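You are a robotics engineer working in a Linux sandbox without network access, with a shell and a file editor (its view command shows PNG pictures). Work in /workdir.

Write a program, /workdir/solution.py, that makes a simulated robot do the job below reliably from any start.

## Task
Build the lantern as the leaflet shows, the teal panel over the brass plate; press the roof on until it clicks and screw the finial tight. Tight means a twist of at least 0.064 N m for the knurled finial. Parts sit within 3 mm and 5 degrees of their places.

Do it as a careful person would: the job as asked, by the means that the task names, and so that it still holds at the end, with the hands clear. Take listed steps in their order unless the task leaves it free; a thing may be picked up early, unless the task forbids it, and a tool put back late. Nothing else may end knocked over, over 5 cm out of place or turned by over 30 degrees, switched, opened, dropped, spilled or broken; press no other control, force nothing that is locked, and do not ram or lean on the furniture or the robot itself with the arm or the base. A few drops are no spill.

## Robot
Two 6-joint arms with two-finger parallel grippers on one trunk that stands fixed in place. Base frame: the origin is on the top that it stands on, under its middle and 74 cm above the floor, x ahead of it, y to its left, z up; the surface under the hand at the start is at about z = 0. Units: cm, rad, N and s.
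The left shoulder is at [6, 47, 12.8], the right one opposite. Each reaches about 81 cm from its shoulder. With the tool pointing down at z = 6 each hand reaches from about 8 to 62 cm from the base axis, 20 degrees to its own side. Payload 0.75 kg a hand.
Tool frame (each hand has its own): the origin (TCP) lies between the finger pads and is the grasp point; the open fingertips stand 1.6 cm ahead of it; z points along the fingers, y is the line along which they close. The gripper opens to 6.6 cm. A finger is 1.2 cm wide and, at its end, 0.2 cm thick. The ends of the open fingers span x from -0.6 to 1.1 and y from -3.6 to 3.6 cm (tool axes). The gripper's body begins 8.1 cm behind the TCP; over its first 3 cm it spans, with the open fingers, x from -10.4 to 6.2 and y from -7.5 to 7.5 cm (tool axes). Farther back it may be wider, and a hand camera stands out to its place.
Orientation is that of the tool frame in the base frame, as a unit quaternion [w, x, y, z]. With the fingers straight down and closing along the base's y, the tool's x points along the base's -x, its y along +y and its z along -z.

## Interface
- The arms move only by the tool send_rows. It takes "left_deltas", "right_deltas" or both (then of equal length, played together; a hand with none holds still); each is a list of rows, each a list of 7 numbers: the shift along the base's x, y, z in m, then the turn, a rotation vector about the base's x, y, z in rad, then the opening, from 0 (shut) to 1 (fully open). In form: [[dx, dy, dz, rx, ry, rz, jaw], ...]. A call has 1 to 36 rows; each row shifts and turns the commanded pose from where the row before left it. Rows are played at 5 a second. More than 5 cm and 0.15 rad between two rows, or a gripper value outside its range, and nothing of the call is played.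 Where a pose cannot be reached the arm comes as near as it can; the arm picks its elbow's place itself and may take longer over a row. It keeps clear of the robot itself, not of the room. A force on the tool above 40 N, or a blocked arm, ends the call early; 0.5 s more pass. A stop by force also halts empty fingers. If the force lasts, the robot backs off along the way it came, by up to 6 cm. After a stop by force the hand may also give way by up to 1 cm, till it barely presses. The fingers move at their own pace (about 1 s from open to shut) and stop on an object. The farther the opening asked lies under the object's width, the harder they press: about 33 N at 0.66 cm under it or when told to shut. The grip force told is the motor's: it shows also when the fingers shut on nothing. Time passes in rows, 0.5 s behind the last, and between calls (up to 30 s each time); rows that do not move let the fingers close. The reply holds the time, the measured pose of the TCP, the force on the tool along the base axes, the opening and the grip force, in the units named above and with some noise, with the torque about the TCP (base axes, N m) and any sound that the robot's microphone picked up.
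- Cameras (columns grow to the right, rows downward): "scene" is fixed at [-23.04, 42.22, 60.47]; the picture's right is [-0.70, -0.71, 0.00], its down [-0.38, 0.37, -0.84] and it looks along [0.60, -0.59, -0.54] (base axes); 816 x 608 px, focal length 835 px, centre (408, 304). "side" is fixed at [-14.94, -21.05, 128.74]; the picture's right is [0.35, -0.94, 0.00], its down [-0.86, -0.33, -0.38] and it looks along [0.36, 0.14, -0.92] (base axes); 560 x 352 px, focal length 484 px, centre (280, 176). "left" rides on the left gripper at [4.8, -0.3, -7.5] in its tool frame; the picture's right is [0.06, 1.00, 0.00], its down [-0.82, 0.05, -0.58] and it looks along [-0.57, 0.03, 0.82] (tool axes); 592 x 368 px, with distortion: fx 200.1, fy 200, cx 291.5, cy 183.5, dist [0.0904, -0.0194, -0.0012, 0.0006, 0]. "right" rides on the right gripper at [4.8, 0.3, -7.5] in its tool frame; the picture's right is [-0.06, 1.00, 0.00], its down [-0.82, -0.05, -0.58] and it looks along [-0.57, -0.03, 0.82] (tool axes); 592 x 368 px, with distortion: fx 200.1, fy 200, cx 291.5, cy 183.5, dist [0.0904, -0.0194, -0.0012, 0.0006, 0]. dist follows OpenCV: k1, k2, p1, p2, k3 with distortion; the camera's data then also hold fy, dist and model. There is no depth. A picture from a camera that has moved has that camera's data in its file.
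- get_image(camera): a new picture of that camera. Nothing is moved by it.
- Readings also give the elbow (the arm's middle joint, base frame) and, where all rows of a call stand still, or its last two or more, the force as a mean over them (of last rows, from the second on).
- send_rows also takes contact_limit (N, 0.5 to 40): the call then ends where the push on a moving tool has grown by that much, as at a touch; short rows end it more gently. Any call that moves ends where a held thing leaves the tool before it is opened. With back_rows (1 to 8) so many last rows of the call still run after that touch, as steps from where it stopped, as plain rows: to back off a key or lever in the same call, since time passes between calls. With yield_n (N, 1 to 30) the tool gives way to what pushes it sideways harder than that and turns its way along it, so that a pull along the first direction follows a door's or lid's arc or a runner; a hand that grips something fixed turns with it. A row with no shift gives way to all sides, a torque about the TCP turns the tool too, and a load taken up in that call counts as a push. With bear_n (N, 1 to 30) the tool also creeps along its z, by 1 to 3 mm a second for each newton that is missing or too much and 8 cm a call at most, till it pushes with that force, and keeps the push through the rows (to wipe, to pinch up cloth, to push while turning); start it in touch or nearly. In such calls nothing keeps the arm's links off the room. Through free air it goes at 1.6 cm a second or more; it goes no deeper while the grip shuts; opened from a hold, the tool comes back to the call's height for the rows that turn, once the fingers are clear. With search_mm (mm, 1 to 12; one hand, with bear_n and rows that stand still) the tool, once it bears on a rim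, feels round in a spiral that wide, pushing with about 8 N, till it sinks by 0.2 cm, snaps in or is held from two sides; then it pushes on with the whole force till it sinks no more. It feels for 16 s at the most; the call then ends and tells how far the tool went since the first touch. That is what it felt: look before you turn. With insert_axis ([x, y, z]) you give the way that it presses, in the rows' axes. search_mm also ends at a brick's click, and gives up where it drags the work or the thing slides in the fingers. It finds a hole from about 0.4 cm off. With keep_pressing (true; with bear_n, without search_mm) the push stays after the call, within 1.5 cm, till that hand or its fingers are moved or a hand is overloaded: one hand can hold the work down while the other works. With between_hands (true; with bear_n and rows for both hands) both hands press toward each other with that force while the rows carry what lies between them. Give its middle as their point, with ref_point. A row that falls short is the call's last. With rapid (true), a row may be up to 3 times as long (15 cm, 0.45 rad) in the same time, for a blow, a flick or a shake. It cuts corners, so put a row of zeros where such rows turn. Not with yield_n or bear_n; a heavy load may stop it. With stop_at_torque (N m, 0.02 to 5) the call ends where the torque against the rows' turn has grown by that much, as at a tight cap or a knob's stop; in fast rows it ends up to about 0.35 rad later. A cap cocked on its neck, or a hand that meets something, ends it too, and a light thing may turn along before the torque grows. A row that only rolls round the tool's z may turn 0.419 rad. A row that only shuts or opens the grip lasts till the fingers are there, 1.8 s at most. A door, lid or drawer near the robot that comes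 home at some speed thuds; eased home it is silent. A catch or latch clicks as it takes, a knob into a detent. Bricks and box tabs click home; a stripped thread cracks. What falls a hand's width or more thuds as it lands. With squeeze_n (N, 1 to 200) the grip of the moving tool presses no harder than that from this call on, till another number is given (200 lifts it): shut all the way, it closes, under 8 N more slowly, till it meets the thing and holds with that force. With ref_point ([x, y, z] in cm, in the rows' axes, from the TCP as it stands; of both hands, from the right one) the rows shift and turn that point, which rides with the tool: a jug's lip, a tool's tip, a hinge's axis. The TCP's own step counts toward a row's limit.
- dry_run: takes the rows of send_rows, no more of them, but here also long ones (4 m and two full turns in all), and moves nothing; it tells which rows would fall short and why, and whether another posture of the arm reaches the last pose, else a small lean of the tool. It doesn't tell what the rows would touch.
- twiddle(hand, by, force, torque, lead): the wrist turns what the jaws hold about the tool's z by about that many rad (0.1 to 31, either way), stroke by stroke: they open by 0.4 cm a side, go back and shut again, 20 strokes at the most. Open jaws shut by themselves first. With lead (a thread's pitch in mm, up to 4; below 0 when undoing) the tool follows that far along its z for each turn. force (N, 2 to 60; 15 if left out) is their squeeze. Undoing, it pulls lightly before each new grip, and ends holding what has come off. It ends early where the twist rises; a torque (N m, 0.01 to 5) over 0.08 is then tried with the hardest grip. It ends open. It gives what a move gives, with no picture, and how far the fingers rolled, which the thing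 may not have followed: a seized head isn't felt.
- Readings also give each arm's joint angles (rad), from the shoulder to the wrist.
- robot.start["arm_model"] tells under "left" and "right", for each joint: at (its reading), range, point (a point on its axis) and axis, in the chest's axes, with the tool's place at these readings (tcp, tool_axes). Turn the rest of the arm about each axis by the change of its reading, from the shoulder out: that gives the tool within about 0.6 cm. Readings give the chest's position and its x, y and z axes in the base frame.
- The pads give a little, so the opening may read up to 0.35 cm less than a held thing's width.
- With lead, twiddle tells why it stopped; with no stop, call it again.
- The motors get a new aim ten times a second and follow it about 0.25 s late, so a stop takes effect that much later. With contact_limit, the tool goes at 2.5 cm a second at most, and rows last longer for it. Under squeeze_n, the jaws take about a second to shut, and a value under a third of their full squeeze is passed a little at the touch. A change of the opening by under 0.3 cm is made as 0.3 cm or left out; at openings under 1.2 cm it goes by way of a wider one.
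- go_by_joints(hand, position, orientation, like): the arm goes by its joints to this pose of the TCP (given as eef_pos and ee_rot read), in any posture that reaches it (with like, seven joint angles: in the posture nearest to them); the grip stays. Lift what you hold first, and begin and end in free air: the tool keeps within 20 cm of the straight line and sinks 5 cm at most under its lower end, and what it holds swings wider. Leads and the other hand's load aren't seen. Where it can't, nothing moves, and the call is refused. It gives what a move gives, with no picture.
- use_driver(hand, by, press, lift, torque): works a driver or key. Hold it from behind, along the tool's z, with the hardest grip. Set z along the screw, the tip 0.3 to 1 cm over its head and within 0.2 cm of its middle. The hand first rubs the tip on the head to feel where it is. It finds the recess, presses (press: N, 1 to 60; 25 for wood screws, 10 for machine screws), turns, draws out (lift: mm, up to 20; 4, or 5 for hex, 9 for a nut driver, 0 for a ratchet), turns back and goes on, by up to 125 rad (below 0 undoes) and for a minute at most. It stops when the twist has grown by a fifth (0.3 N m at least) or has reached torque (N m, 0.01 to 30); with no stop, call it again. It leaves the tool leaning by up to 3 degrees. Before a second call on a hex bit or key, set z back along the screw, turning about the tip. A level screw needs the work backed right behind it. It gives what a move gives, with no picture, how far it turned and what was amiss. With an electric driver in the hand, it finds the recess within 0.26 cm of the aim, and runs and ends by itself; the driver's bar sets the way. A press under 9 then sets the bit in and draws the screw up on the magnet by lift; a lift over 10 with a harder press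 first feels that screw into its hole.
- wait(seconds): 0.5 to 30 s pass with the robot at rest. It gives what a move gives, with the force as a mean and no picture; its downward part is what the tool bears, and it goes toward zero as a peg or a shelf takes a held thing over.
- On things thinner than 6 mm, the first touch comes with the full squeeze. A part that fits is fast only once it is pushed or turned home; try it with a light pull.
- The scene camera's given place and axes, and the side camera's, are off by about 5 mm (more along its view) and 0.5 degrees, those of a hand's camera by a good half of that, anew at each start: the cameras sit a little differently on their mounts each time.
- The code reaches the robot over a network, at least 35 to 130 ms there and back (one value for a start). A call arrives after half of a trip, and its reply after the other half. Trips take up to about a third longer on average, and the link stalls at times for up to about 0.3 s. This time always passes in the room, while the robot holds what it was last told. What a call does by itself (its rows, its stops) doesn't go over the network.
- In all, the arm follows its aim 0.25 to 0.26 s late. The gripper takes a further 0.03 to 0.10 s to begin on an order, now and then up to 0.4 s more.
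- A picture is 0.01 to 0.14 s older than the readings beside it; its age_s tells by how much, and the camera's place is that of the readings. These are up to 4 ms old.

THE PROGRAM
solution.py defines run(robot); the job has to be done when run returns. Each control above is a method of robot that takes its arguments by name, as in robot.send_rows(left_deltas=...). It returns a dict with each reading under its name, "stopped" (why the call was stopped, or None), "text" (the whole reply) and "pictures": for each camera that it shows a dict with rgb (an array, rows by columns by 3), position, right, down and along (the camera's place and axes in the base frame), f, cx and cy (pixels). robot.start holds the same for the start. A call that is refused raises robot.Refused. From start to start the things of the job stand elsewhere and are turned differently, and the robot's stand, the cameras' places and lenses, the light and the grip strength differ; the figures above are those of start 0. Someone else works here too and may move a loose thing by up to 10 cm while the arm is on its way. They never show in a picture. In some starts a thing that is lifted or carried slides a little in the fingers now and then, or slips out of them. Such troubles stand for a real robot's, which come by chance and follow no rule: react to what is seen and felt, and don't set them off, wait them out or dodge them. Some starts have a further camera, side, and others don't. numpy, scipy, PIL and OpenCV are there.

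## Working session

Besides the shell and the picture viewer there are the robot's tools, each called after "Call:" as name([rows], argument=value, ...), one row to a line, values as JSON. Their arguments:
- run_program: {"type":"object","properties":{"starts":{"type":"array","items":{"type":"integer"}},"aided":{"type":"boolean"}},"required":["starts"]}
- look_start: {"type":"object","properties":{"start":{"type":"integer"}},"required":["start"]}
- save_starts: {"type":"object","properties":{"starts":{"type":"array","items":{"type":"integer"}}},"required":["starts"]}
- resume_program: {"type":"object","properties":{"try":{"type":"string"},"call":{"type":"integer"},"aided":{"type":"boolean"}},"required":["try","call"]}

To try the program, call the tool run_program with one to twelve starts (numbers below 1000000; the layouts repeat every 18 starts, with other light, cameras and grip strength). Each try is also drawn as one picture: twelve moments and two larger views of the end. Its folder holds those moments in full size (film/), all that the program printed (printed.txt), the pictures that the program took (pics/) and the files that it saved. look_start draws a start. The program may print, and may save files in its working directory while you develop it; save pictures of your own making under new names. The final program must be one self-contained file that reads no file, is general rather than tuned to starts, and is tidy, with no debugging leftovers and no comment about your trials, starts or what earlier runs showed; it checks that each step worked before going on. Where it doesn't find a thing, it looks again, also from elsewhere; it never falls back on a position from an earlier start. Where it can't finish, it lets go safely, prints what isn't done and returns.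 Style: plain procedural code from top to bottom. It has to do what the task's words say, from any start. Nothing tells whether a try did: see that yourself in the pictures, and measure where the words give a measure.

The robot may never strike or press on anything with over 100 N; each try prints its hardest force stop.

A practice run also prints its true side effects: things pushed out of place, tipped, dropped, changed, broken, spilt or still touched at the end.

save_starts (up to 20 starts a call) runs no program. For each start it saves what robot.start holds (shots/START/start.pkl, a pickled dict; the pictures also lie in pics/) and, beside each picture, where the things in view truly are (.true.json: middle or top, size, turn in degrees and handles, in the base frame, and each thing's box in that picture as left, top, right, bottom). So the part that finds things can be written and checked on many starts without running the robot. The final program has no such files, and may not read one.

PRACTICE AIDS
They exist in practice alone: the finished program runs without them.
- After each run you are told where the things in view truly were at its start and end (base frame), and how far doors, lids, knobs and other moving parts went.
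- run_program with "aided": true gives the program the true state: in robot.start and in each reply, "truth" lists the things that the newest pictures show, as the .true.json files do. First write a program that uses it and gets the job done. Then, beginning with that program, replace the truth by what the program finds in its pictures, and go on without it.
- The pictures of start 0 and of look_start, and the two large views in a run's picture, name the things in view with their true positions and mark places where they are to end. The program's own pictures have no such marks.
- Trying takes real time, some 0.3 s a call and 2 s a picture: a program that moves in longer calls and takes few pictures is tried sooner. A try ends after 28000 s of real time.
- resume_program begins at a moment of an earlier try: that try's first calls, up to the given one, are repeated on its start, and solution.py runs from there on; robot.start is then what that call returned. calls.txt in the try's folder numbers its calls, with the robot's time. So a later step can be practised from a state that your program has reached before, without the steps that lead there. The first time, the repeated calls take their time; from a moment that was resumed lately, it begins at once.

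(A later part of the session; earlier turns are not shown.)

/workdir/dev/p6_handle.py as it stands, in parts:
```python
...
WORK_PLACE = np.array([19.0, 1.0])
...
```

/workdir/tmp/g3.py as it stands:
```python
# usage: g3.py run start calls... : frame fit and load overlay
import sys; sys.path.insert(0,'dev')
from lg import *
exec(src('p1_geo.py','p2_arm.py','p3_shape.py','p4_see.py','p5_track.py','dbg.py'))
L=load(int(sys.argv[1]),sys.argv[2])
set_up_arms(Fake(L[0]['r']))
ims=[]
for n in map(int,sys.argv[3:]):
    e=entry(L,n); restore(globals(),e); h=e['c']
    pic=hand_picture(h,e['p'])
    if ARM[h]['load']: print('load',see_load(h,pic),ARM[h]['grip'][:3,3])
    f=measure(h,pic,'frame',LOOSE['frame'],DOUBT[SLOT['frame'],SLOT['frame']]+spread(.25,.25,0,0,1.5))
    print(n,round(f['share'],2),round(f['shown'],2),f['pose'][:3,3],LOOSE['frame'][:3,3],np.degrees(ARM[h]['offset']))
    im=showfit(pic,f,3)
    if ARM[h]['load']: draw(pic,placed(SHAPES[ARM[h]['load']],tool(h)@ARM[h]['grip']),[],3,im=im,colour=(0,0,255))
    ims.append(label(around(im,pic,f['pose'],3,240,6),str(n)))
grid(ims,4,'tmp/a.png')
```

Call:
run_program(starts=[1,3], aided=true)

```text
start 1: the program ran to its end; ended at 98 s after 66 calls; force stops 0; side effects: lan teal is still touched; picture: runs/014_start1/film.png
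truly, at the start (base frame, cm): lantern frame middle [29.9, -2.0, 4.8], turned -14.0 degrees; teal lantern panel middle [36.4, 24.1, 4.5], turned -95.0 degrees; pink lantern panel middle [26.2, 25.0, 4.5], turned -95.0 degrees; brown lantern panel middle [41.1, 23.7, 4.5], turned -95.0 degrees; gold lantern panel middle [31.2, 24.5, 4.5], turned -95.0 degrees; battery candle middle [28.9, -18.4, 3.9], turned -87.0 degrees; lantern roof middle [39.2, -24.9, 3.2], turned -87.0 degrees; knurled finial middle [28.8, -27.4, 2.1], turned -87.0 degrees; panel tray middle [33.8, 24.3, 0.9], turned -95.0 degrees; lantern tray middle [34.7, -24.1, 0.6], turned -87.0 degrees; fretwork lantern leaflet middle [60.5, -0.8, 13.3], turned -92.0 degrees; pink t-shirt middle [31.5, 50.7, 2.2], its own corners (two of the hem, then the upper outer ends) [[33.8, 45.6, 0.3], [30.9, 51.1, 0.2], [37.7, 53.9, 0.1], [20.0, 46.3, 0.2]], the middle of its top edge [28.0, 55.2, 0.2], 22% lying open
truly, at the end (base frame, cm): lantern frame middle [19.1, 1.6, 5.0], turned -45.0 degrees; teal lantern panel middle [16.9, -0.7, 12.8], turned -45.0 degrees; pink lantern panel middle [26.2, 25.0, 4.5], turned -95.0 degrees; brown lantern panel middle [41.1, 23.7, 4.5], turned -95.0 degrees; gold lantern panel middle [31.2, 24.5, 4.5], turned -95.0 degrees; battery candle middle [19.1, 1.7, 5.2], turned -38.0 degrees; lantern roof middle [39.2, -24.9, 3.2], turned -87.0 degrees; knurled finial middle [28.8, -27.4, 2.1], turned -87.0 degrees; lantern tray middle [34.7, -24.1, 0.6], turned -87.0 degrees; panel tray middle [33.8, 24.3, 0.9], turned -95.0 degrees; fretwork lantern leaflet middle [60.5, -0.8, 13.3], turned -92.0 degrees
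  7 frame grasp off [-0.01 -0.16  0.12] [0.3 0.1 0.1]
  8   width 1.36
 15 frame at [19.12  1.09 -0.01] 45.0 True
 17 plate right {0: -0.0, 3: 0.3}
 27 candle grasp off [-0.08 -0.08  0.01] [ 0.   0.  -0.1]
 28   width 3.66
 30   hover True [-0.07 -0.13  0.33] [ 0.  -0.1 -0. ] grip [ 0.27 -0.    4.6 ] T(0.07 -0.07) z11.0 y8 t0 F[19.4, 1.4] -45 t0
 32   hover True [ 0.19  0.08 -0.16] [ 0.1 -0.3  0.2] grip [ 0.27 -0.    4.59] T(-0.14 0.28) z10.5 y8 t0 F[19.4, 1.4] -45 t0
 34   hover True [-0.02  0.08 -0.11] [ 0.1 -0.2 -0. ] grip [ 0.25 -0.    4.58] T(-0.07 0.07) z2.2 y8 t1 F[19.4, 1.4] -45 t0
 36   down [ 0.04 -0.06  0.19] [2.5, 11.6, 5.3] T(0.00 0.14) z1.6 y8 t1 F[19.4, 1.4] -45 t0
 39   end T(-0.07 0.07) z1.6 y8 t0 F[19.4, 1.4] -45 t0
 48 teal grasp off [-0.04  0.06 -0.06] [-0.1  0.  -0.2]
 49   width 0.19
 52   hover True [0.3  0.6  1.14] [ 0.2  0.3 -0.3] grip [0.33 0.   6.75] T(-0.85 -3.96) z11.1 y0 t8 F[19.4, 1.4] -45 t0
 54   hover True [-0.    0.17  0.05] [ 0.3 -0.2 -0.2] grip [0.36 0.   6.74] T(-0.28 -3.54) z10.1 y0 t8 F[19.4, 1.4] -45 t0
 56   hover True [ 0.   -0.01 -0.25] [-0.1 -0.1  0.1] grip [0.35 0.   6.76] T(-0.35 -3.32) z9.8 y0 t8 F[19.4, 1.4] -45 t0
 58   hover True [ 0.04  0.   -0.27] [-0.1 -0.1 -0.1] grip [0.34 0.   6.75] T(-0.35 -3.32) z9.8 y0 t8 F[19.4, 1.4] -45 t0
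 60   hover True [ 0.09 -0.04 -0.11] [-0.1 -0.1 -0. ] grip [0.36 0.   6.69] T(-0.42 -3.25) z9.9 y0 t8 F[19.4, 1.4] -45 t0
 62   entry [-0.28 -0.05  0.39] [3.4, -14.6, 9.8] T(-0.28 -3.25) z9.6 y0 t4 F[19.4, 1.4] -45 t0
 64   entry [-0.05 -0.05  0.41] [2.3, -10.3, 7.2] T(-0.64 -3.18) z9.6 y0 t4 F[19.2, 1.5] -45 t2
 66   entry [-0.32 -0.1   1.32] [-1.8, 9.0, 1.7] T(0.07 -3.18) z8.2 y0 t15 F[19.1, 1.6] -45 t4
Traceback (most recent call last):
  File "solution.py", line 998, in run
    _run(_Logged(robot))
    ~~~~^^^^^^^^^^^^^^^^
  File "solution.py", line 959, in run
    fit_panel(name, front @ turn(z=90 * n))
    ~~~~~~~~~^^^^^^^^^^^^^^^^^^^^^^^^^^^^^^
  File "solution.py", line 897, in fit_panel
    raise Trouble('stuck')
<run_path>.Trouble: stuck
 66 real 64 s, cpu 11 s

start 3: the program ran to its end; ended at 344 s after 235 calls; force stops 0; side effects: lan finial is still touched; picture: runs/014_start3/film.png
truly, at the start (base frame, cm): lantern frame middle [32.4, 1.4, 4.8], turned 88.0 degrees; teal lantern panel middle [37.1, 24.1, 4.5], turned -92.0 degrees; pink lantern panel middle [26.8, 24.5, 4.5], turned -92.0 degrees; brown lantern panel middle [41.8, 23.9, 4.5], turned -92.0 degrees; gold lantern panel middle [31.8, 24.3, 4.5], turned -92.0 degrees; battery candle middle [30.0, -17.1, 3.9], turned -91.0 degrees; lantern roof middle [39.9, -24.3, 3.2], turned -91.0 degrees; knurled finial middle [29.3, -26.1, 2.1], turned -91.0 degrees; panel tray middle [34.5, 24.2, 0.9], turned -92.0 degrees; lantern tray middle [35.4, -23.2, 0.6], turned -91.0 degrees; fretwork lantern leaflet middle [61.1, 14.3, 13.3], turned -91.0 degrees; pink t-shirt middle [31.5, 60.7, 2.2], its own corners (two of the hem, then the upper outer ends) [[33.8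, 55.6, 0.3], [30.9, 61.1, 0.2], [37.7, 63.9, 0.1], [20.0, 56.3, 0.2]], the middle of its top edge [28.0, 65.2, 0.2], 22% lying open
truly, at the end (base frame, cm): lantern frame middle [19.5, 1.3, 4.8], turned 50.0 degrees; teal lantern panel middle [22.1, -0.8, 5.6], turned 50.0 degrees; pink lantern panel middle [21.7, 3.9, 5.6], turned -40.0 degrees; brown lantern panel middle [16.9, 3.6, 5.6], turned 50.0 degrees; gold lantern panel middle [17.3, -1.3, 5.6], turned -40.0 degrees; battery candle middle [19.6, 1.3, 5.0], turned -41.0 degrees; lantern roof middle [19.5, 1.3, 11.6], turned -40.0 degrees; knurled finial middle [19.5, 1.2, 15.7], turned -35.0 degrees; panel tray middle [34.5, 24.2, 0.9], turned -92.0 degrees; lantern tray middle [35.4, -23.2, 0.6], turned -91.0 degrees; pink t-shirt middle [31.5, 60.7, 2.2], its own corners (two of the hem, then the upper outer ends) [[33.8, 55.6, 0.3], [30.9, 61.1, 0.2], [37.7, 63.9, 0.1], [20.0, 56.3, 0.2]], the middle of its top edge [28.0, 65.2, 0.2], 22% lying open; fretwork lantern leaflet middle [61.1, 14.3, 13.3], turned -91.0 degrees
) z1.6 y0 t0 F[19.5, 1.2] 50 t0
121   end T(0.09 3.47) z1.6 y0 t0 F[19.5, 1.2] 50 t0
131 gold grasp off [-0.15  0.05 -0.16] [-0.1 -0.1 -0.1]
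132   width 0.19
135   hover True [-0.11  0.04  0.57] [-0.  -0.2  0.3] grip [0.32 0.   7.02] T(-3.45 0.37) z10.6 y0 t8 F[19.5, 1.2] 50 t0
137   hover True [ 0.14 -0.04 -0.35] [-0.2 -0.4 -0.2] grip [ 0.33 -0.    7.03] T(-3.37 0.44) z9.7 y0 t8 F[19.5, 1.2] 50 t0
139   hover True [-0.04 -0.06 -0.1 ] [-0.1 -0.4  0.3] grip [0.31 0.   7.11] T(-3.37 0.44) z10.1 y0 t8 F[19.5, 1.2] 50 t0
141   entry [ 0.05 -0.08 -0.31] [1.2, -5.6, 0.7] T(-3.37 0.44) z9.0 y0 t8 F[19.5, 1.2] 50 t0
143   entry [-0.03 -0.07 -0.44] [1.6, -3.4, -2.0] T(-3.29 0.58) z8.7 y1 t8 F[19.5, 1.2] 49 t0
145   entry [0.01 0.05 0.09] [-0.6, -1.8, 0.9] T(-3.47 0.03) z7.7 y1 t0 F[19.5, 1.2] 49 t0
147   down [-0.   -0.02 -0.04] [2.5, -13.0, 7.7] T(-3.41 0.01) z1.6 y0 t0 F[19.5, 1.2] 50 t0
150   end T(-3.41 0.01) z1.6 y0 t0 F[19.5, 1.2] 50 t0
163 roof grasp off [-0.02  0.07 -0.12] [-0.1 -0.2 -0.1]
164   width 2.09
166   hover True [-0.33  0.11  0.02] [-0.2 -0.1 -0.4] grip [ 0.25 -0.    4.44] T(-0.06 -11.28) z10.5 y0 t0 F[19.5, 1.2] 50 t0
171   over T(-0.06 0.08) z9.9 y0 t1 F[19.5, 1.2] 50 t0
173   down [-0.01  0.    0.32] [0.7, 2.6, 3.1] T(0.08 0.06) z9.1 y0 t0 F[19.5, 1.2] 50 t0
175   press [ 0.12 -0.61  0.27] [1.3, 3.7, 23.2] T(0.22 0.05) z9.0 y0 t2 F[19.6, 1.4] 50 t1
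176    [call 176: heard: snap]
177   press [ 0.14 -0.67  0.21] [-2.1, -1.5, 27.4] T(0.22 0.05) z9.0 y0 t2 F[19.6, 1.4] 50 t2
180   end T(0.00 0.00) z9.0 y0 t0 F[19.5, 1.3] 50 t0
218 finial grasp off [ 0.07 -0.09 -0.  ] [ 0.1 -0.1  0. ]
219   width 2.09
221   hover True [-0.19 -0.08  1.04] [ 0.1 -0.2 -0.2] grip [ 0.29 -0.    1.76] T(-0.08 -0.06) z15.5 y5 t0 F[19.5, 1.3] 50 t0
223   hover True [ 0.11 -0.02 -0.31] [-0.2  0.1  0.1] grip [ 0.26 -0.    1.78] T(0.14 -0.01) z14.2 y5 t1 F[19.5, 1.3] 50 t0
225   hover True [ 0.21 -0.02 -0.64] [-0.3  1.1  0. ] grip [ 0.08 -0.    2.05] T(0.14 -0.01) z14.1 y5 t1 F[19.5, 1.3] 50 t0
227   hover True [ 0.11 -0.18  0.06] [-0.1 -0.7  0. ] grip [ 0.08 -0.    2.06] T(-0.09 -0.21) z14.8 y5 t1 F[19.5, 1.3] 50 t0
229   hover True [-0.17  0.03  0.54] [ 0.3 -0.7  0.1] grip [ 0.3  -0.    1.75] T(-0.14 0.01) z15.0 y5 t0 F[19.5, 1.3] 50 t0
231   hover True [ 0.19  0.   -0.33] [-0.1  0.6 -0.2] grip [ 0.08 -0.    2.02] T(0.08 0.06) z14.4 y5 t1 F[19.5, 1.3] 50 t0
233   down [ 0.09 -0.04  0.12] [2.1, 5.9, 2.1] T(-0.08 -0.06) z14.1 y5 t0 F[19.5, 1.3] 50 t0
235 real 227 s, cpu 25 s
```

```bash
cd /workdir
python tmp/g3.py 14 1 52 54 58 60 62 64 66 39 | grep -v load
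```

```text
52 0.92 0.87 [19.84  1.39 -0.17] [19.1   1.3   0.01] [-1.31  0.01 -0.25  2.21  0.   -0.37]
54 0.9 0.91 [19.38  1.31  0.02] [19.24  1.33 -0.  ] [-0.87 -0.18 -0.28  2.54  0.15 -0.64]
58 0.93 0.87 [19.32  1.32 -0.01] [19.28  1.33 -0.01] [-0.81 -0.13 -0.36  2.55  0.23 -0.64]
60 0.93 0.87 [19.3   1.34 -0.04] [19.28  1.33 -0.01] [-0.8  -0.13 -0.36  2.55  0.25 -0.65]
62 0.94 0.88 [19.26  1.25  0.04] [19.28  1.33 -0.01] [-0.79 -0.13 -0.37  2.55  0.26 -0.65]
64 0.84 0.86 [19.18  1.34  0.08] [19.28  1.33 -0.01] [-0.79 -0.13 -0.37  2.55  0.26 -0.65]
66 0.77 0.86 [19.27  1.31  0.2 ] [19.28  1.33 -0.01] [-0.79 -0.13 -0.37  2.55  0.26 -0.65]
39 0.97 0.86 [19.17  1.24  0.08] [19.1   1.3   0.01] [ 1.3   0.38  0.13 -3.39 -0.05 -1.69]
```

View /workdir/tmp/a.png

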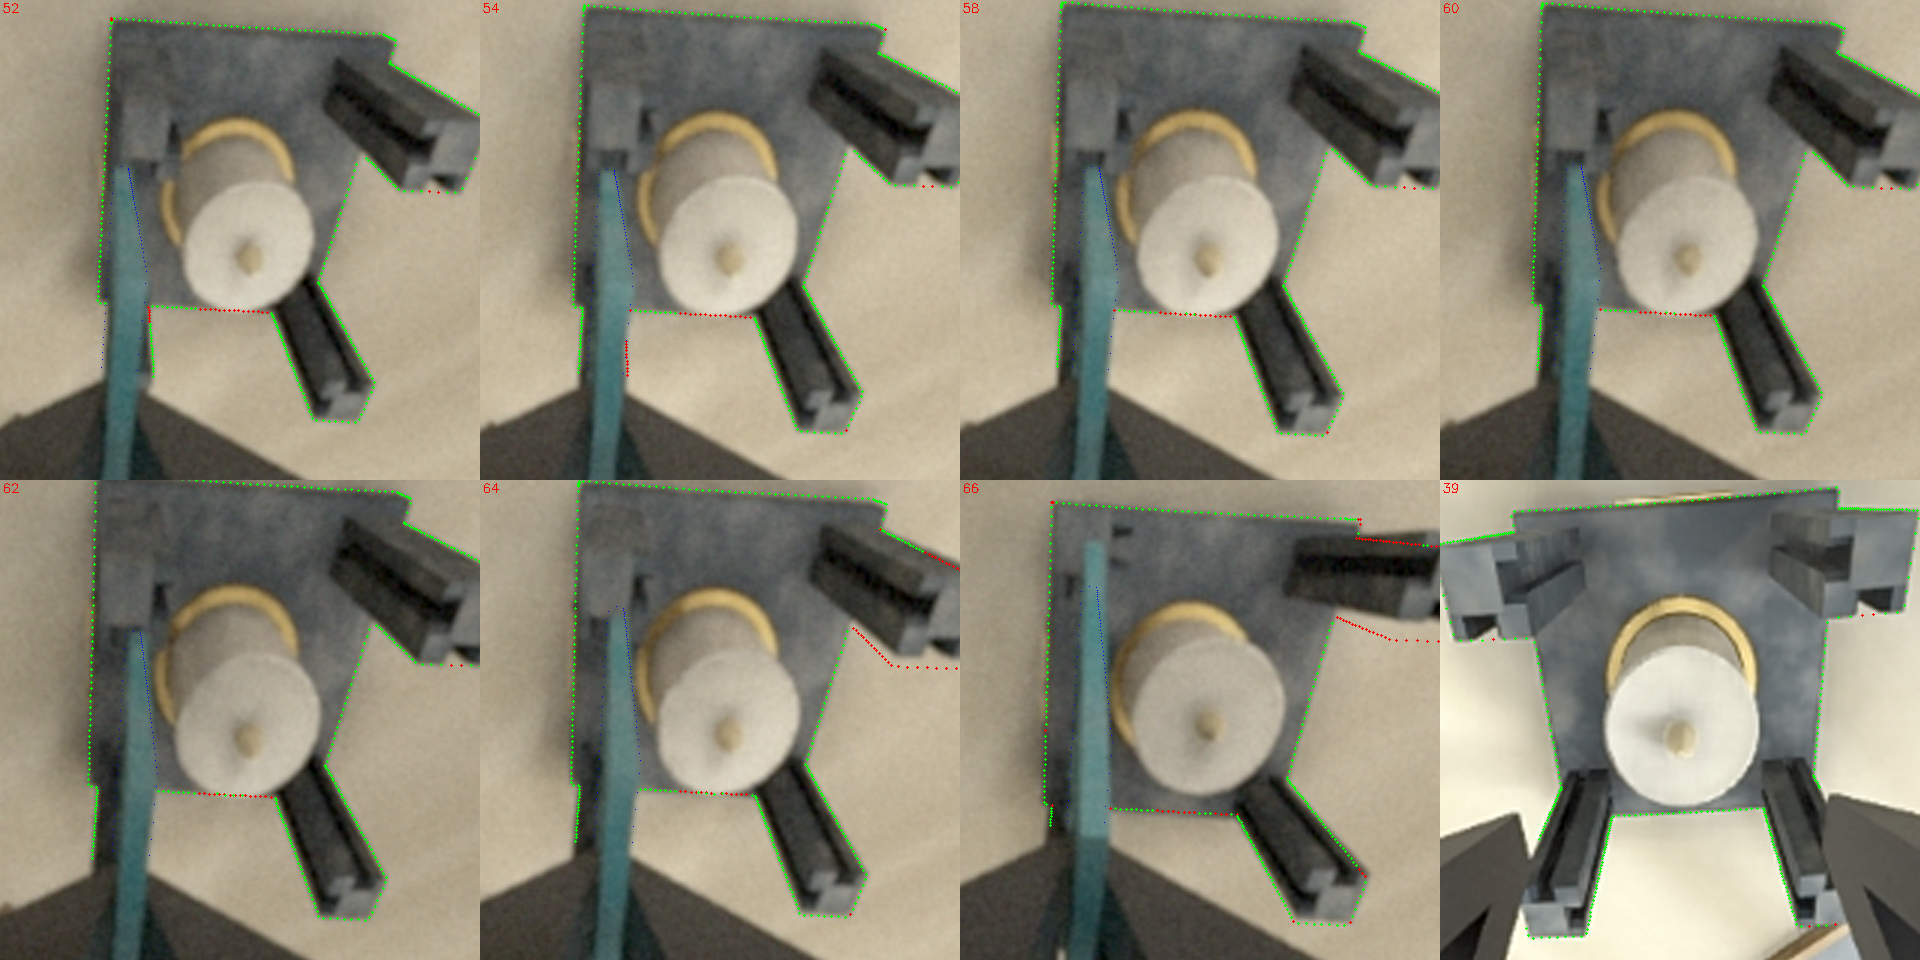

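```bash
cd /workdir; wc -l dev/p*.py; cat dev/p1_geo.py dev/p2_arm.py
```

```text
   77 dev/p1_geo.py
  147 dev/p2_arm.py
   72 dev/p3_shape.py
  180 dev/p4_see.py
  136 dev/p5_track.py
  159 dev/p6_handle.py
  192 dev/p7_job.py
  963 total
import cv2
import numpy as np
from scipy.linalg import block_diag
from scipy.ndimage import gaussian_filter1d
from scipy.spatial import ConvexHull
from scipy.spatial.transform import Rotation

inv = np.linalg.inv
norm = np.linalg.norm


class Trouble(Exception):
    """A step that can't be finished."""


# ---------------------------------------------------------------- poses (4 x 4, cm)

def pose(position=(0, 0, 0), rotation=np.eye(3)):
    T = np.eye(4)
    T[:3, :3], T[:3, 3] = rotation, position
    return T


def shift(x=0.0, y=0.0, z=0.0):
    return pose((x, y, z))


def turn(x=0.0, y=0.0, z=0.0):
    """A pure turn by a rotation vector in degrees."""
    return pose(rotation=Rotation.from_rotvec([x, y, z], degrees=True).as_matrix())


def step(d):
    """The pose of a shift d[:3] and a rotation vector d[3:6]."""
    return pose(d[:3], Rotation.from_rotvec(d[3:6]).as_matrix())


def gap(A, B):
    """Shift and rotation vector from A to B, in A's axes."""
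    D = inv(A) @ B
    return np.r_[D[:3, 3], Rotation.from_matrix(D[:3, :3]).as_rotvec()]


def world_gap(A, B):
    """Shift and rotation vector from A to B, in the base's axes."""
    return np.r_[B[:3, 3] - A[:3, 3], Rotation.from_matrix(B[:3, :3] @ A[:3, :3].T).as_rotvec()]


def apply(T, points):
    return np.asarray(points, float) @ T[:3, :3].T + T[:3, 3]


def unit(v):
    return v / np.maximum(norm(v, axis=-1, keepdims=True), 1e-9)


def wrap(angle, period=360.0):
    return (angle + period / 2) % period - period / 2


def yaw_of(T):
    return np.degrees(np.arctan2(T[1, 0], T[0, 0]))


def tilt_of(T):
    return np.degrees(np.arccos(np.clip(T[2, 2], -1, 1)))


def upright(x, y, z, yaw=0.0):
    return shift(x, y, z) @ turn(z=yaw)


def pointing_down(x, y, z, yaw=0.0):
    """A tool pose with the fingers straight down; at yaw 0 its camera looks away from the robot."""
    return upright(x, y, z, yaw) @ turn(y=180)


# ---------------------------------------------------------------- the arms

JOINTS = [0, 1, 3, 4, 5, 6]
SLACK = np.array([2.0, 8.0, 8.0, 2.0, 3.3, 2.3]) / 1000    # how far each joint trails its aim, rad
FULL_OPENING = 6.6
NOW = {}        # the robot and its latest readings
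ARM = {}        # for each hand: its kinematics, calibration and load


def set_up_arms(robot):
    NOW.clear()
    NOW.update(robot=robot, reading=robot.start)
    chest = pose(robot.start["chest position"], Rotation.from_matrix(np.array(robot.start["chest axes"]).T).as_matrix())
    for hand in ("left", "right"):
        model = robot.start["arm_model"][hand]
        ARM[hand] = dict(
            at=np.array(model["at"])[JOINTS], range=np.array(model["range"])[JOINTS],
            points=apply(chest, np.array(model["point"])[JOINTS]),
            axes=unit(np.array(model["axis"])[JOINTS] @ chest[:3, :3].T),
            tool=chest @ pose(model["tcp"], Rotation.from_matrix(np.array(model["tool_axes"]).T).as_matrix()),
            offset=np.zeros(6), lag=np.zeros(6), opening=FULL_OPENING, load=None)


def forward(hand, q):
    """The tool's pose at the joint angles q, and its Jacobian."""
    arm, T, axes, points = ARM[hand], np.eye(4), [], []
    for axis, point, angle in zip(arm["axes"], arm["points"], q - arm["at"]):
        axes.append(T[:3, :3] @ axis)
        points.append(apply(T, point))
        R = cv2.Rodrigues(axis * angle)[0]
        T = T @ pose(point - R @ point, R)
    T = T @ arm["tool"]
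    return T, np.vstack([np.cross(axes, T[:3, 3] - np.array(points)).T, np.transpose(axes)])


def inverse(hand, goal, q):
    """The joint angles near q that put the tool at goal, or None."""
    q = q.copy()
    for _ in range(40):
        T, jacobian = forward(hand, q)
        error = world_gap(T, goal)
        if abs(error).max() < 1e-4:
            return q
        change = np.linalg.lstsq(jacobian, error, rcond=None)[0]
        q += change * min(1.0, 0.3 / max(abs(change[:5]).max(), 1e-9))
    return None


def joints(hand):
    """The true joint angles: the readings with the offsets that the pictures have shown."""
    return np.array(NOW["reading"][hand + "_joint angles"])[JOINTS] + ARM[hand]["offset"]


def tool(hand):
    return forward(hand, joints(hand))[0]


def posture(hand, goal):
    """The joint angles for goal if it is well within the arm's reach, else None."""
    arm, seed = ARM[hand], joints(hand)
    seed[1:5] = 0.2, 1.2, 0.0, 1.7
    seed[5] += np.sign(arm["axes"][5][2]) * np.radians(wrap(yaw_of(goal) - yaw_of(forward(hand, seed)[0])))
    q = inverse(hand, goal, seed)
    if q is None:
        return None
    q[5] = wrap(q[5], 2 * np.pi)
    read = q - arm["offset"]
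    inside = (read > arm["range"][:, 0] + 0.08).all() and (read < arm["range"][:, 1] - 0.08).all()
    return q if inside and q[2] > 0.3 else None


def send(hand, steps, **options):
    """Play rows of [shift in cm, rotation vector] with the hand's present opening."""
    jaw = min(1.0, ARM[hand]["opening"] / FULL_OPENING)
    rows = [[*(float(v) / 100 for v in s[:3]), *(float(v) for v in s[3:]), jaw] for s in steps]
    for first in range(0, len(rows), 36):
        NOW["reading"] = NOW["robot"].send_rows(**{hand + "_deltas": rows[first:first + 36]}, **options)
        if NOW["reading"]["stopped"]:
            break
    return NOW["reading"]["stopped"]


def softness(hand, q):
    """How far each joint's aim has to lie above it to bear the arm, and how far ahead of it to turn it (rad)."""
    levers = forward(hand, q)[1][2] / 50
    return np.array([0, 0.025, 0.009, 0, 0, 0]) * levers, SLACK + np.array([0, 0.011, 0, 0, 0, 0]) * abs(levers)


def move(hand, *goals, pace=3.0, free=True):
    """Go through the goals in straight lines, at most pace cm a row. Gives the reason of a stop, or None.

    Each joint is aimed ahead by its slack while it turns, and eased back at the end. Where the way isn't free,
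    what a joint falls short by is kept as its lag, which the next move takes back.
    """
    arm, path = ARM[hand], [joints(hand)]
    for goal in goals:
        first, last = path[-1], posture(hand, goal)
        if last is None:
            raise Trouble(f"the {hand} arm doesn't reach {np.round(goal[:3, 3], 1)}")
        start = forward(hand, first)[0]
        way = goal[:3, 3] - start[:3, 3]
        angle = max(norm(world_gap(start, goal)[3:]), abs(last[5] - first[5]) - abs(last[0] - first[0]))
        count = int(np.ceil(max(norm(way) / pace, angle / min(0.1, pace / 12), 1)))
        for s in np.arange(1, count + 1) / count:
            q = first + s * (last - first)
            straight = inverse(hand, pose(start[:3, 3] + s * way, forward(hand, q)[0][:3, :3]), q)
            path.append(q if straight is None else straight)
    sag, slack = softness(hand, path[0])
    aims, lead, anchor = [path[0] + sag + arm["lag"]], np.zeros(6), path[0]
    for q in path[1:]:
        sag, slack = softness(hand, q)
        moving = abs(q - anchor) > 0.0005 + slack / 20
        lead, anchor = np.where(moving, np.sign(q - anchor), lead), np.where(moving, q, anchor)
        if len(aims) == 1:
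            aims.append(path[0] + sag + lead * slack)
        aims.append(q + sag + lead * slack)
    aims += [aims[-1], path[-1] + sag]
    poses = [forward(hand, q - arm["offset"])[0] for q in aims]
    steps = []
    for A, B in zip(poses, poses[1:]):
        whole = world_gap(A, B)
        parts = int(max(norm(whole[:3]) / 4.9, norm(whole[3:]) / 0.148)) + 1
        steps += [whole / parts] * parts
    stopped = send(hand, steps)
    arm["lag"] = (path[-1] - joints(hand)) * (not stopped)
    if free:
        arm["lag"] = np.where(abs(joints(hand) - path[0]) > 0.0025, 0, np.clip(arm["lag"], -slack, slack))
    return stopped


def settle(hand, goal, within=0.08, tries=4, pace=3.0):
    """Go to goal and correct what the readings show to be left."""
    for _ in range(tries):
        stopped = move(hand, goal, pace=pace)
        error = world_gap(tool(hand), goal)
        if stopped or (norm(error[:2]) < within and abs(error[2]) < 2 * within and norm(error[3:]) < within / 10):
            break
    return stopped


def set_opening(hand, opening, **options):
    """Open or shut the fingers; gives the width that they come to."""
    ARM[hand]["opening"] = opening
    send(hand, [np.zeros(6)] * 2, **options)
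    return NOW["reading"][hand + "_width"]
```

```bash
cd /workdir; cat dev/p3_shape.py dev/p4_see.py
```

```text
# ---------------------------------------------------------------- the parts' shapes (cm), as convex solids

def solid(corners, colour):
    """A convex solid: its planes, and points along its edges with their stretches of edge and the two faces' normals."""
    corners = np.array(corners, float)
    hull, points, ways, normals = ConvexHull(corners), [], [], []
    for i, (triangle, neighbours) in enumerate(zip(hull.simplices, hull.neighbors)):
        for k, j in enumerate(neighbours):
            if j > i and hull.equations[i, :3] @ hull.equations[j, :3] < 0.9999:
                a, b = corners[np.delete(triangle, k)]
                count = max(1, round(norm(b - a) / 0.2))
                points += [a + (b - a) * (n + 0.5) / count for n in range(count)]
                ways += [(b - a) / count] * count
                normals += [hull.equations[[i, j], :3]] * count
    return dict(colour=colour, corners=corners, planes=np.unique(hull.equations.round(5), axis=0),
                points=np.array(points), ways=np.array(ways), normals=np.array(normals))


def block(xs, ys, zs, colour):
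    return solid([(x, y, z) for x in xs for y in ys for z in zs], colour)


def lathed(profile, colour, sides=20):
    """A solid with the given (radius, height) pairs round the z axis; the radii are those of its flats."""
    angles = (np.arange(sides) + 0.5) * 2 * np.pi / sides
    stretch = 2 ** 0.5 if sides == 4 else 1.005
    return solid([(r * stretch * np.cos(a), r * stretch * np.sin(a), z) for r, z in profile for a in angles], colour)


def placed(solids, T):
    R, t = T[:3, :3], T[:3, 3]
    return [dict(colour=s["colour"], corners=apply(T, s["corners"]), points=apply(T, s["points"]), ways=s["ways"] @ R.T,
                 normals=s["normals"] @ R.T, planes=s["planes"] @ inv(T)) for s in solids]


def distance_to(body, origin, rays):
    """How far along each ray it enters the solid; inf where it misses."""
    slope = rays @ body["planes"][:, :3].T
    t = -(body["planes"] @ np.r_[origin, 1]) / np.where(abs(slope) < 1e-9, 1e-9, slope)
    enters, leaves = np.where(slope < 0, t, -np.inf).max(-1), np.where(slope >= 0, t, np.inf).min(-1)
    return np.where((enters < leaves) & (leaves > 0), enters, np.inf)


def fingers(width, first, last):
    """The fingers in the tool's frame, between two distances from their tips."""
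    y = width / 2
    return [solid([(x, side * (y + out), TIP - d) for d in (first, last) for x, out in (
        (-0.15 - 0.36 * d, 0.1 * d), (0.83 + 0.1 * d, 0.1 * d), (0.83 + 0.205 * d, 0.2 + 0.415 * d), (-0.15, 0.2 + 0.415 * d))],
        "black") for side in (-1, 1)]


TIP = 1.6               # the fingertips' lead on the TCP
PAD = 0.35              # the pads' middle along the tool's x
MAT = 0.6               # the height of the trays' mats
FLOOR, POST_TOP, GROOVE = 1.6, 9.6, 3.45
PANEL_WIDTH, PANEL_HEIGHT = 5.9, 7.9
EAVES, COLLAR_TOP, STUD_TOP = 0.82, 4.2, 5.2
PANELS = ("teal", "pink", "brown", "gold")      # the leaflet's order, anticlockwise from the brass plate

SHAPES = {
    "frame": [lathed([(4.4, 0), (4.4, 1.45)], "iron", 4)] + [
        block((x * 2.6, x * 4), (y * 2.6, y * 4), (1.45, POST_TOP), "iron") for x in (-1, 1) for y in (-1, 1)],
    "candle": [lathed([(1.9, 0), (1.9, 5.0)], "cream", 24), lathed([(0.2, 5.0), (0.4, 5.7), (0.05, 6.7)], "cream", 8)],
    "roof": [lathed([(4.5, 0), (4.5, EAVES), (1.3, 2.8)], "copper", 4), lathed([(1.09, 2.8), (1.09, COLLAR_TOP)], "brass"),
             lathed([(0.28, COLLAR_TOP), (0.28, STUD_TOP)], "brass", 8)],
    "finial": [lathed([(1.09, 0), (1.09, 1.25), (0.3, 1.6)], "brass"),
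               lathed([(0.3, 1.6), (0.65, 1.9), (0.65, 2.42), (0.1, 3.0)], "brass", 12)],
    **{name: [block((-PANEL_WIDTH / 2, PANEL_WIDTH / 2), (-0.15, 0.15), (0, PANEL_HEIGHT), name)] for name in PANELS}}
SYMMETRY = {"frame": 90, "roof": 90, **dict.fromkeys(PANELS, 180)}
RACK = [block((-3.7, 3.7), (-0.85, 0.85), (0, 1.3), "wood")]


# ---------------------------------------------------------------- pictures

# Each colour's tone (log of red / green, of blue / green and of green), and its spread in saturation, hue and brightness.
COLOURS = {
    "black": ((0.01, -0.01, 3.4), (0.1, 0.1, 0.5)),
    "iron": ((-0.06, 0.04, 4.0), (0.06, 0.04, 0.45)),
    "cream": ((0.03, -0.1, 5.1), (0.045, 0.025, 0.4)),
    "copper": ((0.34, -0.33, 4.5), (0.07, 0.035, 0.45)),
    "brass": ((0.22, -0.64, 4.6), (0.11, 0.04, 0.5)),
    "teal": ((-0.46, 0.04, 4.5), (0.15, 0.05, 0.45)),
    "pink": ((0.26, 0.06, 4.6), (0.07, 0.045, 0.45)),
    "gold": ((0.16, -0.44, 4.5), (0.1, 0.022, 0.45)),
    "brown": ((0.21, -0.14, 4.1), (0.06, 0.025, 0.45))}


def project(picture, points):
    """Where points of the base frame show in the picture."""
    lens, seen = picture["lens"], apply(inv(picture["pose"]), points)
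    x, y = np.moveaxis(seen[..., :2] / np.maximum(seen[..., 2:], 0.3), -1, 0)
    k1, k2, p1, p2, k3 = lens.get("dist", np.zeros(5))
    r = np.minimum(x * x + y * y, 3.0)
    gain = 1 + r * (k1 + r * (k2 + r * k3)) + 2 * (p1 * y + p2 * x)
    return np.stack([lens["f"] * (x * gain + p2 * r) + lens["cx"], lens.get("fy", lens["f"]) * (y * gain + p1 * r) + lens["cy"]], -1)


def sample(image, pixels):
    flat = pixels.reshape(-1, 2).astype(np.float32)
    rows = np.resize(flat, (len(flat) // 1000 + 1, 1000, 2))
    values = cv2.remap(image, rows, None, cv2.INTER_LINEAR)
    return values.reshape(-1, *image.shape[2:])[:len(flat)].reshape(*pixels.shape[:-1], *image.shape[2:])


def develop(shot, T, covering=()):
    """A picture ready for use: taken from the pose T, with the pixels marked that the covering solids leave clear."""
    rgb = shot["rgb"].astype(np.float32)
    logs = np.log(cv2.GaussianBlur(rgb, (0, 0), 0.8) + 4)
    picture = dict(lens=shot, pose=T, light=255 * (rgb / 255) ** GAMMA @ CONTRASTS, likeness={}, tones=logs[..., [0, 2, 1]] - logs[..., [1]] * np.float32([1, 1, 0]))
    clear = np.zeros(rgb.shape[:2], np.uint8)
    clear[3:-3, 3:-3] = 1
    for body in covering:
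        cv2.fillConvexPoly(clear, cv2.convexHull(project(picture, body["points"]).round().astype(np.int32)), 0)
    picture["clear"] = cv2.erode(clear, np.ones((5, 5))).astype(np.float32)
    if covering:
        picture["tones"][..., :2] -= 0.8 * np.median(picture["tones"][-70:-10, np.r_[10:100, -100:-10], :2], axis=(0, 1))
    picture["tones"][..., :2] *= np.exp(0.35 * (picture["tones"][..., 2:] - 4.5))
    return picture


GAMMA = 1.3
CONTRASTS = np.float32([[0.5, 2.2, 0], [1.0, -2.2, -2.2], [0.2, 0, 2.2]])


def likeness(picture, colour):
    """For each pixel, from 0 to 1, how well it goes with the colour."""
    if colour not in picture["likeness"]:
        tone, spreads = np.float32(COLOURS[colour])
        a, b = unit(tone[:2])
        off = (picture["tones"] - tone) @ np.float32([[a, -b, 0], [b, a, 0], [0, 0, 1]]) / spreads
        picture["likeness"][colour] = 1 / (1 + (np.square(off).sum(-1) / 5) ** 3)
    return picture["likeness"][colour]


def outline(picture, solids, others):
    """Points of the solids' outlines that the picture should show, with their outward normals, colours and
    lengths in pixels, and the share of the whole outline that they make up."""
    eye, rims = picture["pose"][:3, 3], []
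    for body in solids:
        facing = np.einsum("nkj,nj->nk", body["normals"], eye - body["points"])
        rim = facing[:, 0] * facing[:, 1] < 0
        rims.append((body["points"][rim], body["ways"][rim], body["normals"][rim].sum(1), np.full(rim.sum(), body["colour"])))
    points, ways, outward, colours = (np.concatenate(column) for column in zip(*rims))
    normals = unit(np.cross(ways, points - eye))
    normals *= np.sign((normals * outward).sum(1))[:, None]
    pixel = norm(points - eye, axis=1) / picture["lens"]["f"]
    lengths = norm(np.cross(ways, unit(points - eye)), axis=1) / pixel
    rays = np.stack([points + normals * pixel[:, None] * out - eye for out in (-1.5, 0.3, 2.5)])

    def unhidden(bodies):
        depths = [(distance_to(body, eye, rays), (colours == body["colour"]) | ("iron" in colours)) for body in bodies]
        return ~np.any([np.where(alike, np.isfinite(depth[1:]).any(0), (depth < 1).any(0)) for depth, alike in depths], axis=0)

    own = unhidden(solids)
    shown = own & unhidden(others) & (sample(picture["clear"], project(picture, points)) > 0.99)
    return points[shown], normals[shown], colours[shown], lengths[shown], shown.sum() / max(1, own.sum())


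def edge_marks(picture, pixels, ways, colours, offsets):
    """Along each line across the outline: how much each place looks like the edge of a thing of that colour."""
    lines = pixels[:, None] + offsets[:, None] * ways[:, None]
    slope = norm(gaussian_filter1d(sample(picture["light"], lines), 3, axis=1, order=1), axis=-1) * 4
    peaks = (slope >= np.roll(slope, 1, 1)) & (slope > np.roll(slope, -1, 1))
    like = np.zeros(slope.shape)
    for colour in set(colours):
        like[colours == colour] = sample(likeness(picture, colour), lines[colours == colour])
    dark = np.clip((4.3 - sample(picture["tones"], lines)[..., 2]) / 0.3, 0, 1)     # dark edges lose their own colour
    like = np.maximum(like, dark * (colours == "iron")[:, None])
    inside = np.maximum(np.roll(like, 5, 1), np.roll(like, 9, 1))
    outside = np.minimum(np.roll(like, -6, 1), np.roll(like, -10, 1))
    marks = peaks * slope ** 2 / (slope ** 2 + 8 ** 2) * (0.04 + inside * (1 - 0.85 * outside))
    return marks * (sample(picture["clear"], lines) > 0.5) * (abs(offsets) < offsets[-1] - 2.5)


def fit(picture, solids, guess, doubt, others=(), reach=8.0):
    """Fit the solids' outline to the picture. doubt is the covariance of guess, in its own axes.

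    Gives the pose, how much of the outline is shown, the share of that which lies on edges, and what it tells
    (an inverse covariance).
    """
    T, prior = guess, inv(doubt)
    for width in [reach / 2 ** (n / 2) for n in range(12) if reach / 2 ** (n / 2) > 1.2] + [1.0, 0.8]:
        points, normals, colours, lengths, shown = outline(picture, placed(solids, T), others)
        if len(points) < 10:
            return dict(pose=guess, share=0.0, shown=0.0, told=np.zeros((6, 6)))
        pixels = project(picture, points)
        ways = (project(picture, points + normals / 100) - pixels) * 100
        offsets = np.arange(-round(10 * width) - 14, round(10 * width) + 15) / 4
        marks = edge_marks(picture, pixels, unit(ways), colours, offsets)
        local = normals @ T[:3, :3]
        jacobian = np.c_[local, np.cross(apply(inv(T), points), local)] * norm(ways, axis=1, keepdims=True)
        change, so_far = np.zeros(6), gap(guess, T)
        for _ in range(3):
            pull = marks * np.exp(-0.5 * np.square((offsets - (jacobian @ change)[:, None]) / width))
            trust = pull.sum(1) / (pull.sum(1) + 0.15)
            target = pull @ offsets / (pull.sum(1) + 1e-9)
            weighted = jacobian.T * trust * np.minimum(lengths / 2, 1) / (1.2 * width) ** 2
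            told = weighted @ jacobian
            change = np.linalg.solve(told + prior, weighted @ target - prior @ so_far)
        T = T @ step(change)
    return dict(pose=T, share=(trust > 0.55) @ lengths / lengths.sum(), shown=shown, told=told, dev=(points, normals, jacobian, target - jacobian @ change, trust * np.minimum(lengths / 2, 1), ways, trust))


def spread(x, y, z, tilt, yaw):
    """A pose's covariance from its spreads in cm and degrees."""
    return np.diag(np.r_[x, y, z, np.radians([tilt, tilt, yaw])] ** 2)


def camera_pose(shot):
    return pose(shot["position"], Rotation.from_matrix(np.array([shot["right"], shot["down"], shot["along"]]).T).as_matrix())


def calibrate_camera(hand, shot):
    """Find how the hand's camera sits on its mount, from where it sees the fingertips."""
    start = NOW["robot"].start
    w, x, y, z = start[hand + "_ee_rot"]
    given = inv(pose(start[hand + "_eef_pos"], Rotation.from_quat([x, y, z, w]).as_matrix())) @ camera_pose(start["pictures"][hand])
    width = NOW["reading"][hand + "_width"]
    tips, rest = placed(fingers(width, 0, 2), inv(given)), placed(fingers(width, 1.9, 5), inv(given))
    found = fit(develop(shot, np.eye(4)), tips, np.eye(4), spread(0.2, 0.2, 0.4, 0.2, 0.2), rest, reach=6)
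    ARM[hand]["mount"] = given @ inv(found["pose"])


def hand_picture(hand, shot):
    T = tool(hand)
    return develop(shot, T @ ARM[hand]["mount"], placed(fingers(NOW["reading"][hand + "_width"], 0, 9), T))


def search(picture, name, heights, count=5):
    """Upright poses of the part at which the picture has its colour inside the outline and not around it, best first."""
    solids = [s for s in SHAPES[name] if s["colour"] == SHAPES[name][0]["colour"]]
    points = np.vstack([s["points"] for s in solids])
    outward = unit(np.vstack([s["normals"].sum(1) for s in solids]))
    some = np.random.default_rng(0).permutation(len(points))[:80]
    probes = np.stack([points[some] - 0.3 * outward[some], points[some] + 0.7 * outward[some]])
    like = cv2.GaussianBlur(likeness(picture, solids[0]["colour"]) * picture["clear"], (0, 0), 1)
    places = np.array([(x, y, z) for x in np.arange(7, 48, 0.5) for y in np.arange(-52, 52, 0.5) for z in heights])
    places = places[norm(places[:, :2] - picture["pose"][:2, 3], axis=1) < 26]
    places = places[sample(like, project(picture, places[:, None] + probes[0, :12])).mean(1) > 0.15]
    scored = []
    for yaw in range(0, SYMMETRY.get(name, 1), 10):
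        pixels = project(picture, places[:, None, None] + apply(turn(z=yaw), probes))
        clear = sample(picture["clear"], pixels).sum(2)
        means = sample(like, pixels).sum(2) / np.maximum(clear, 45)
        scored += [(score, *place, yaw) for score, place in zip(means[:, 0] - means[:, 1], places) if score > 0.12]
    poses = []
    for _, *place, yaw in sorted(scored, reverse=True)[:2000]:
        if len(poses) < count and all(norm(T[:3, 3] - place) > 1.4 for T in poses):
            poses.append(upright(*place, yaw))
    return poses
```

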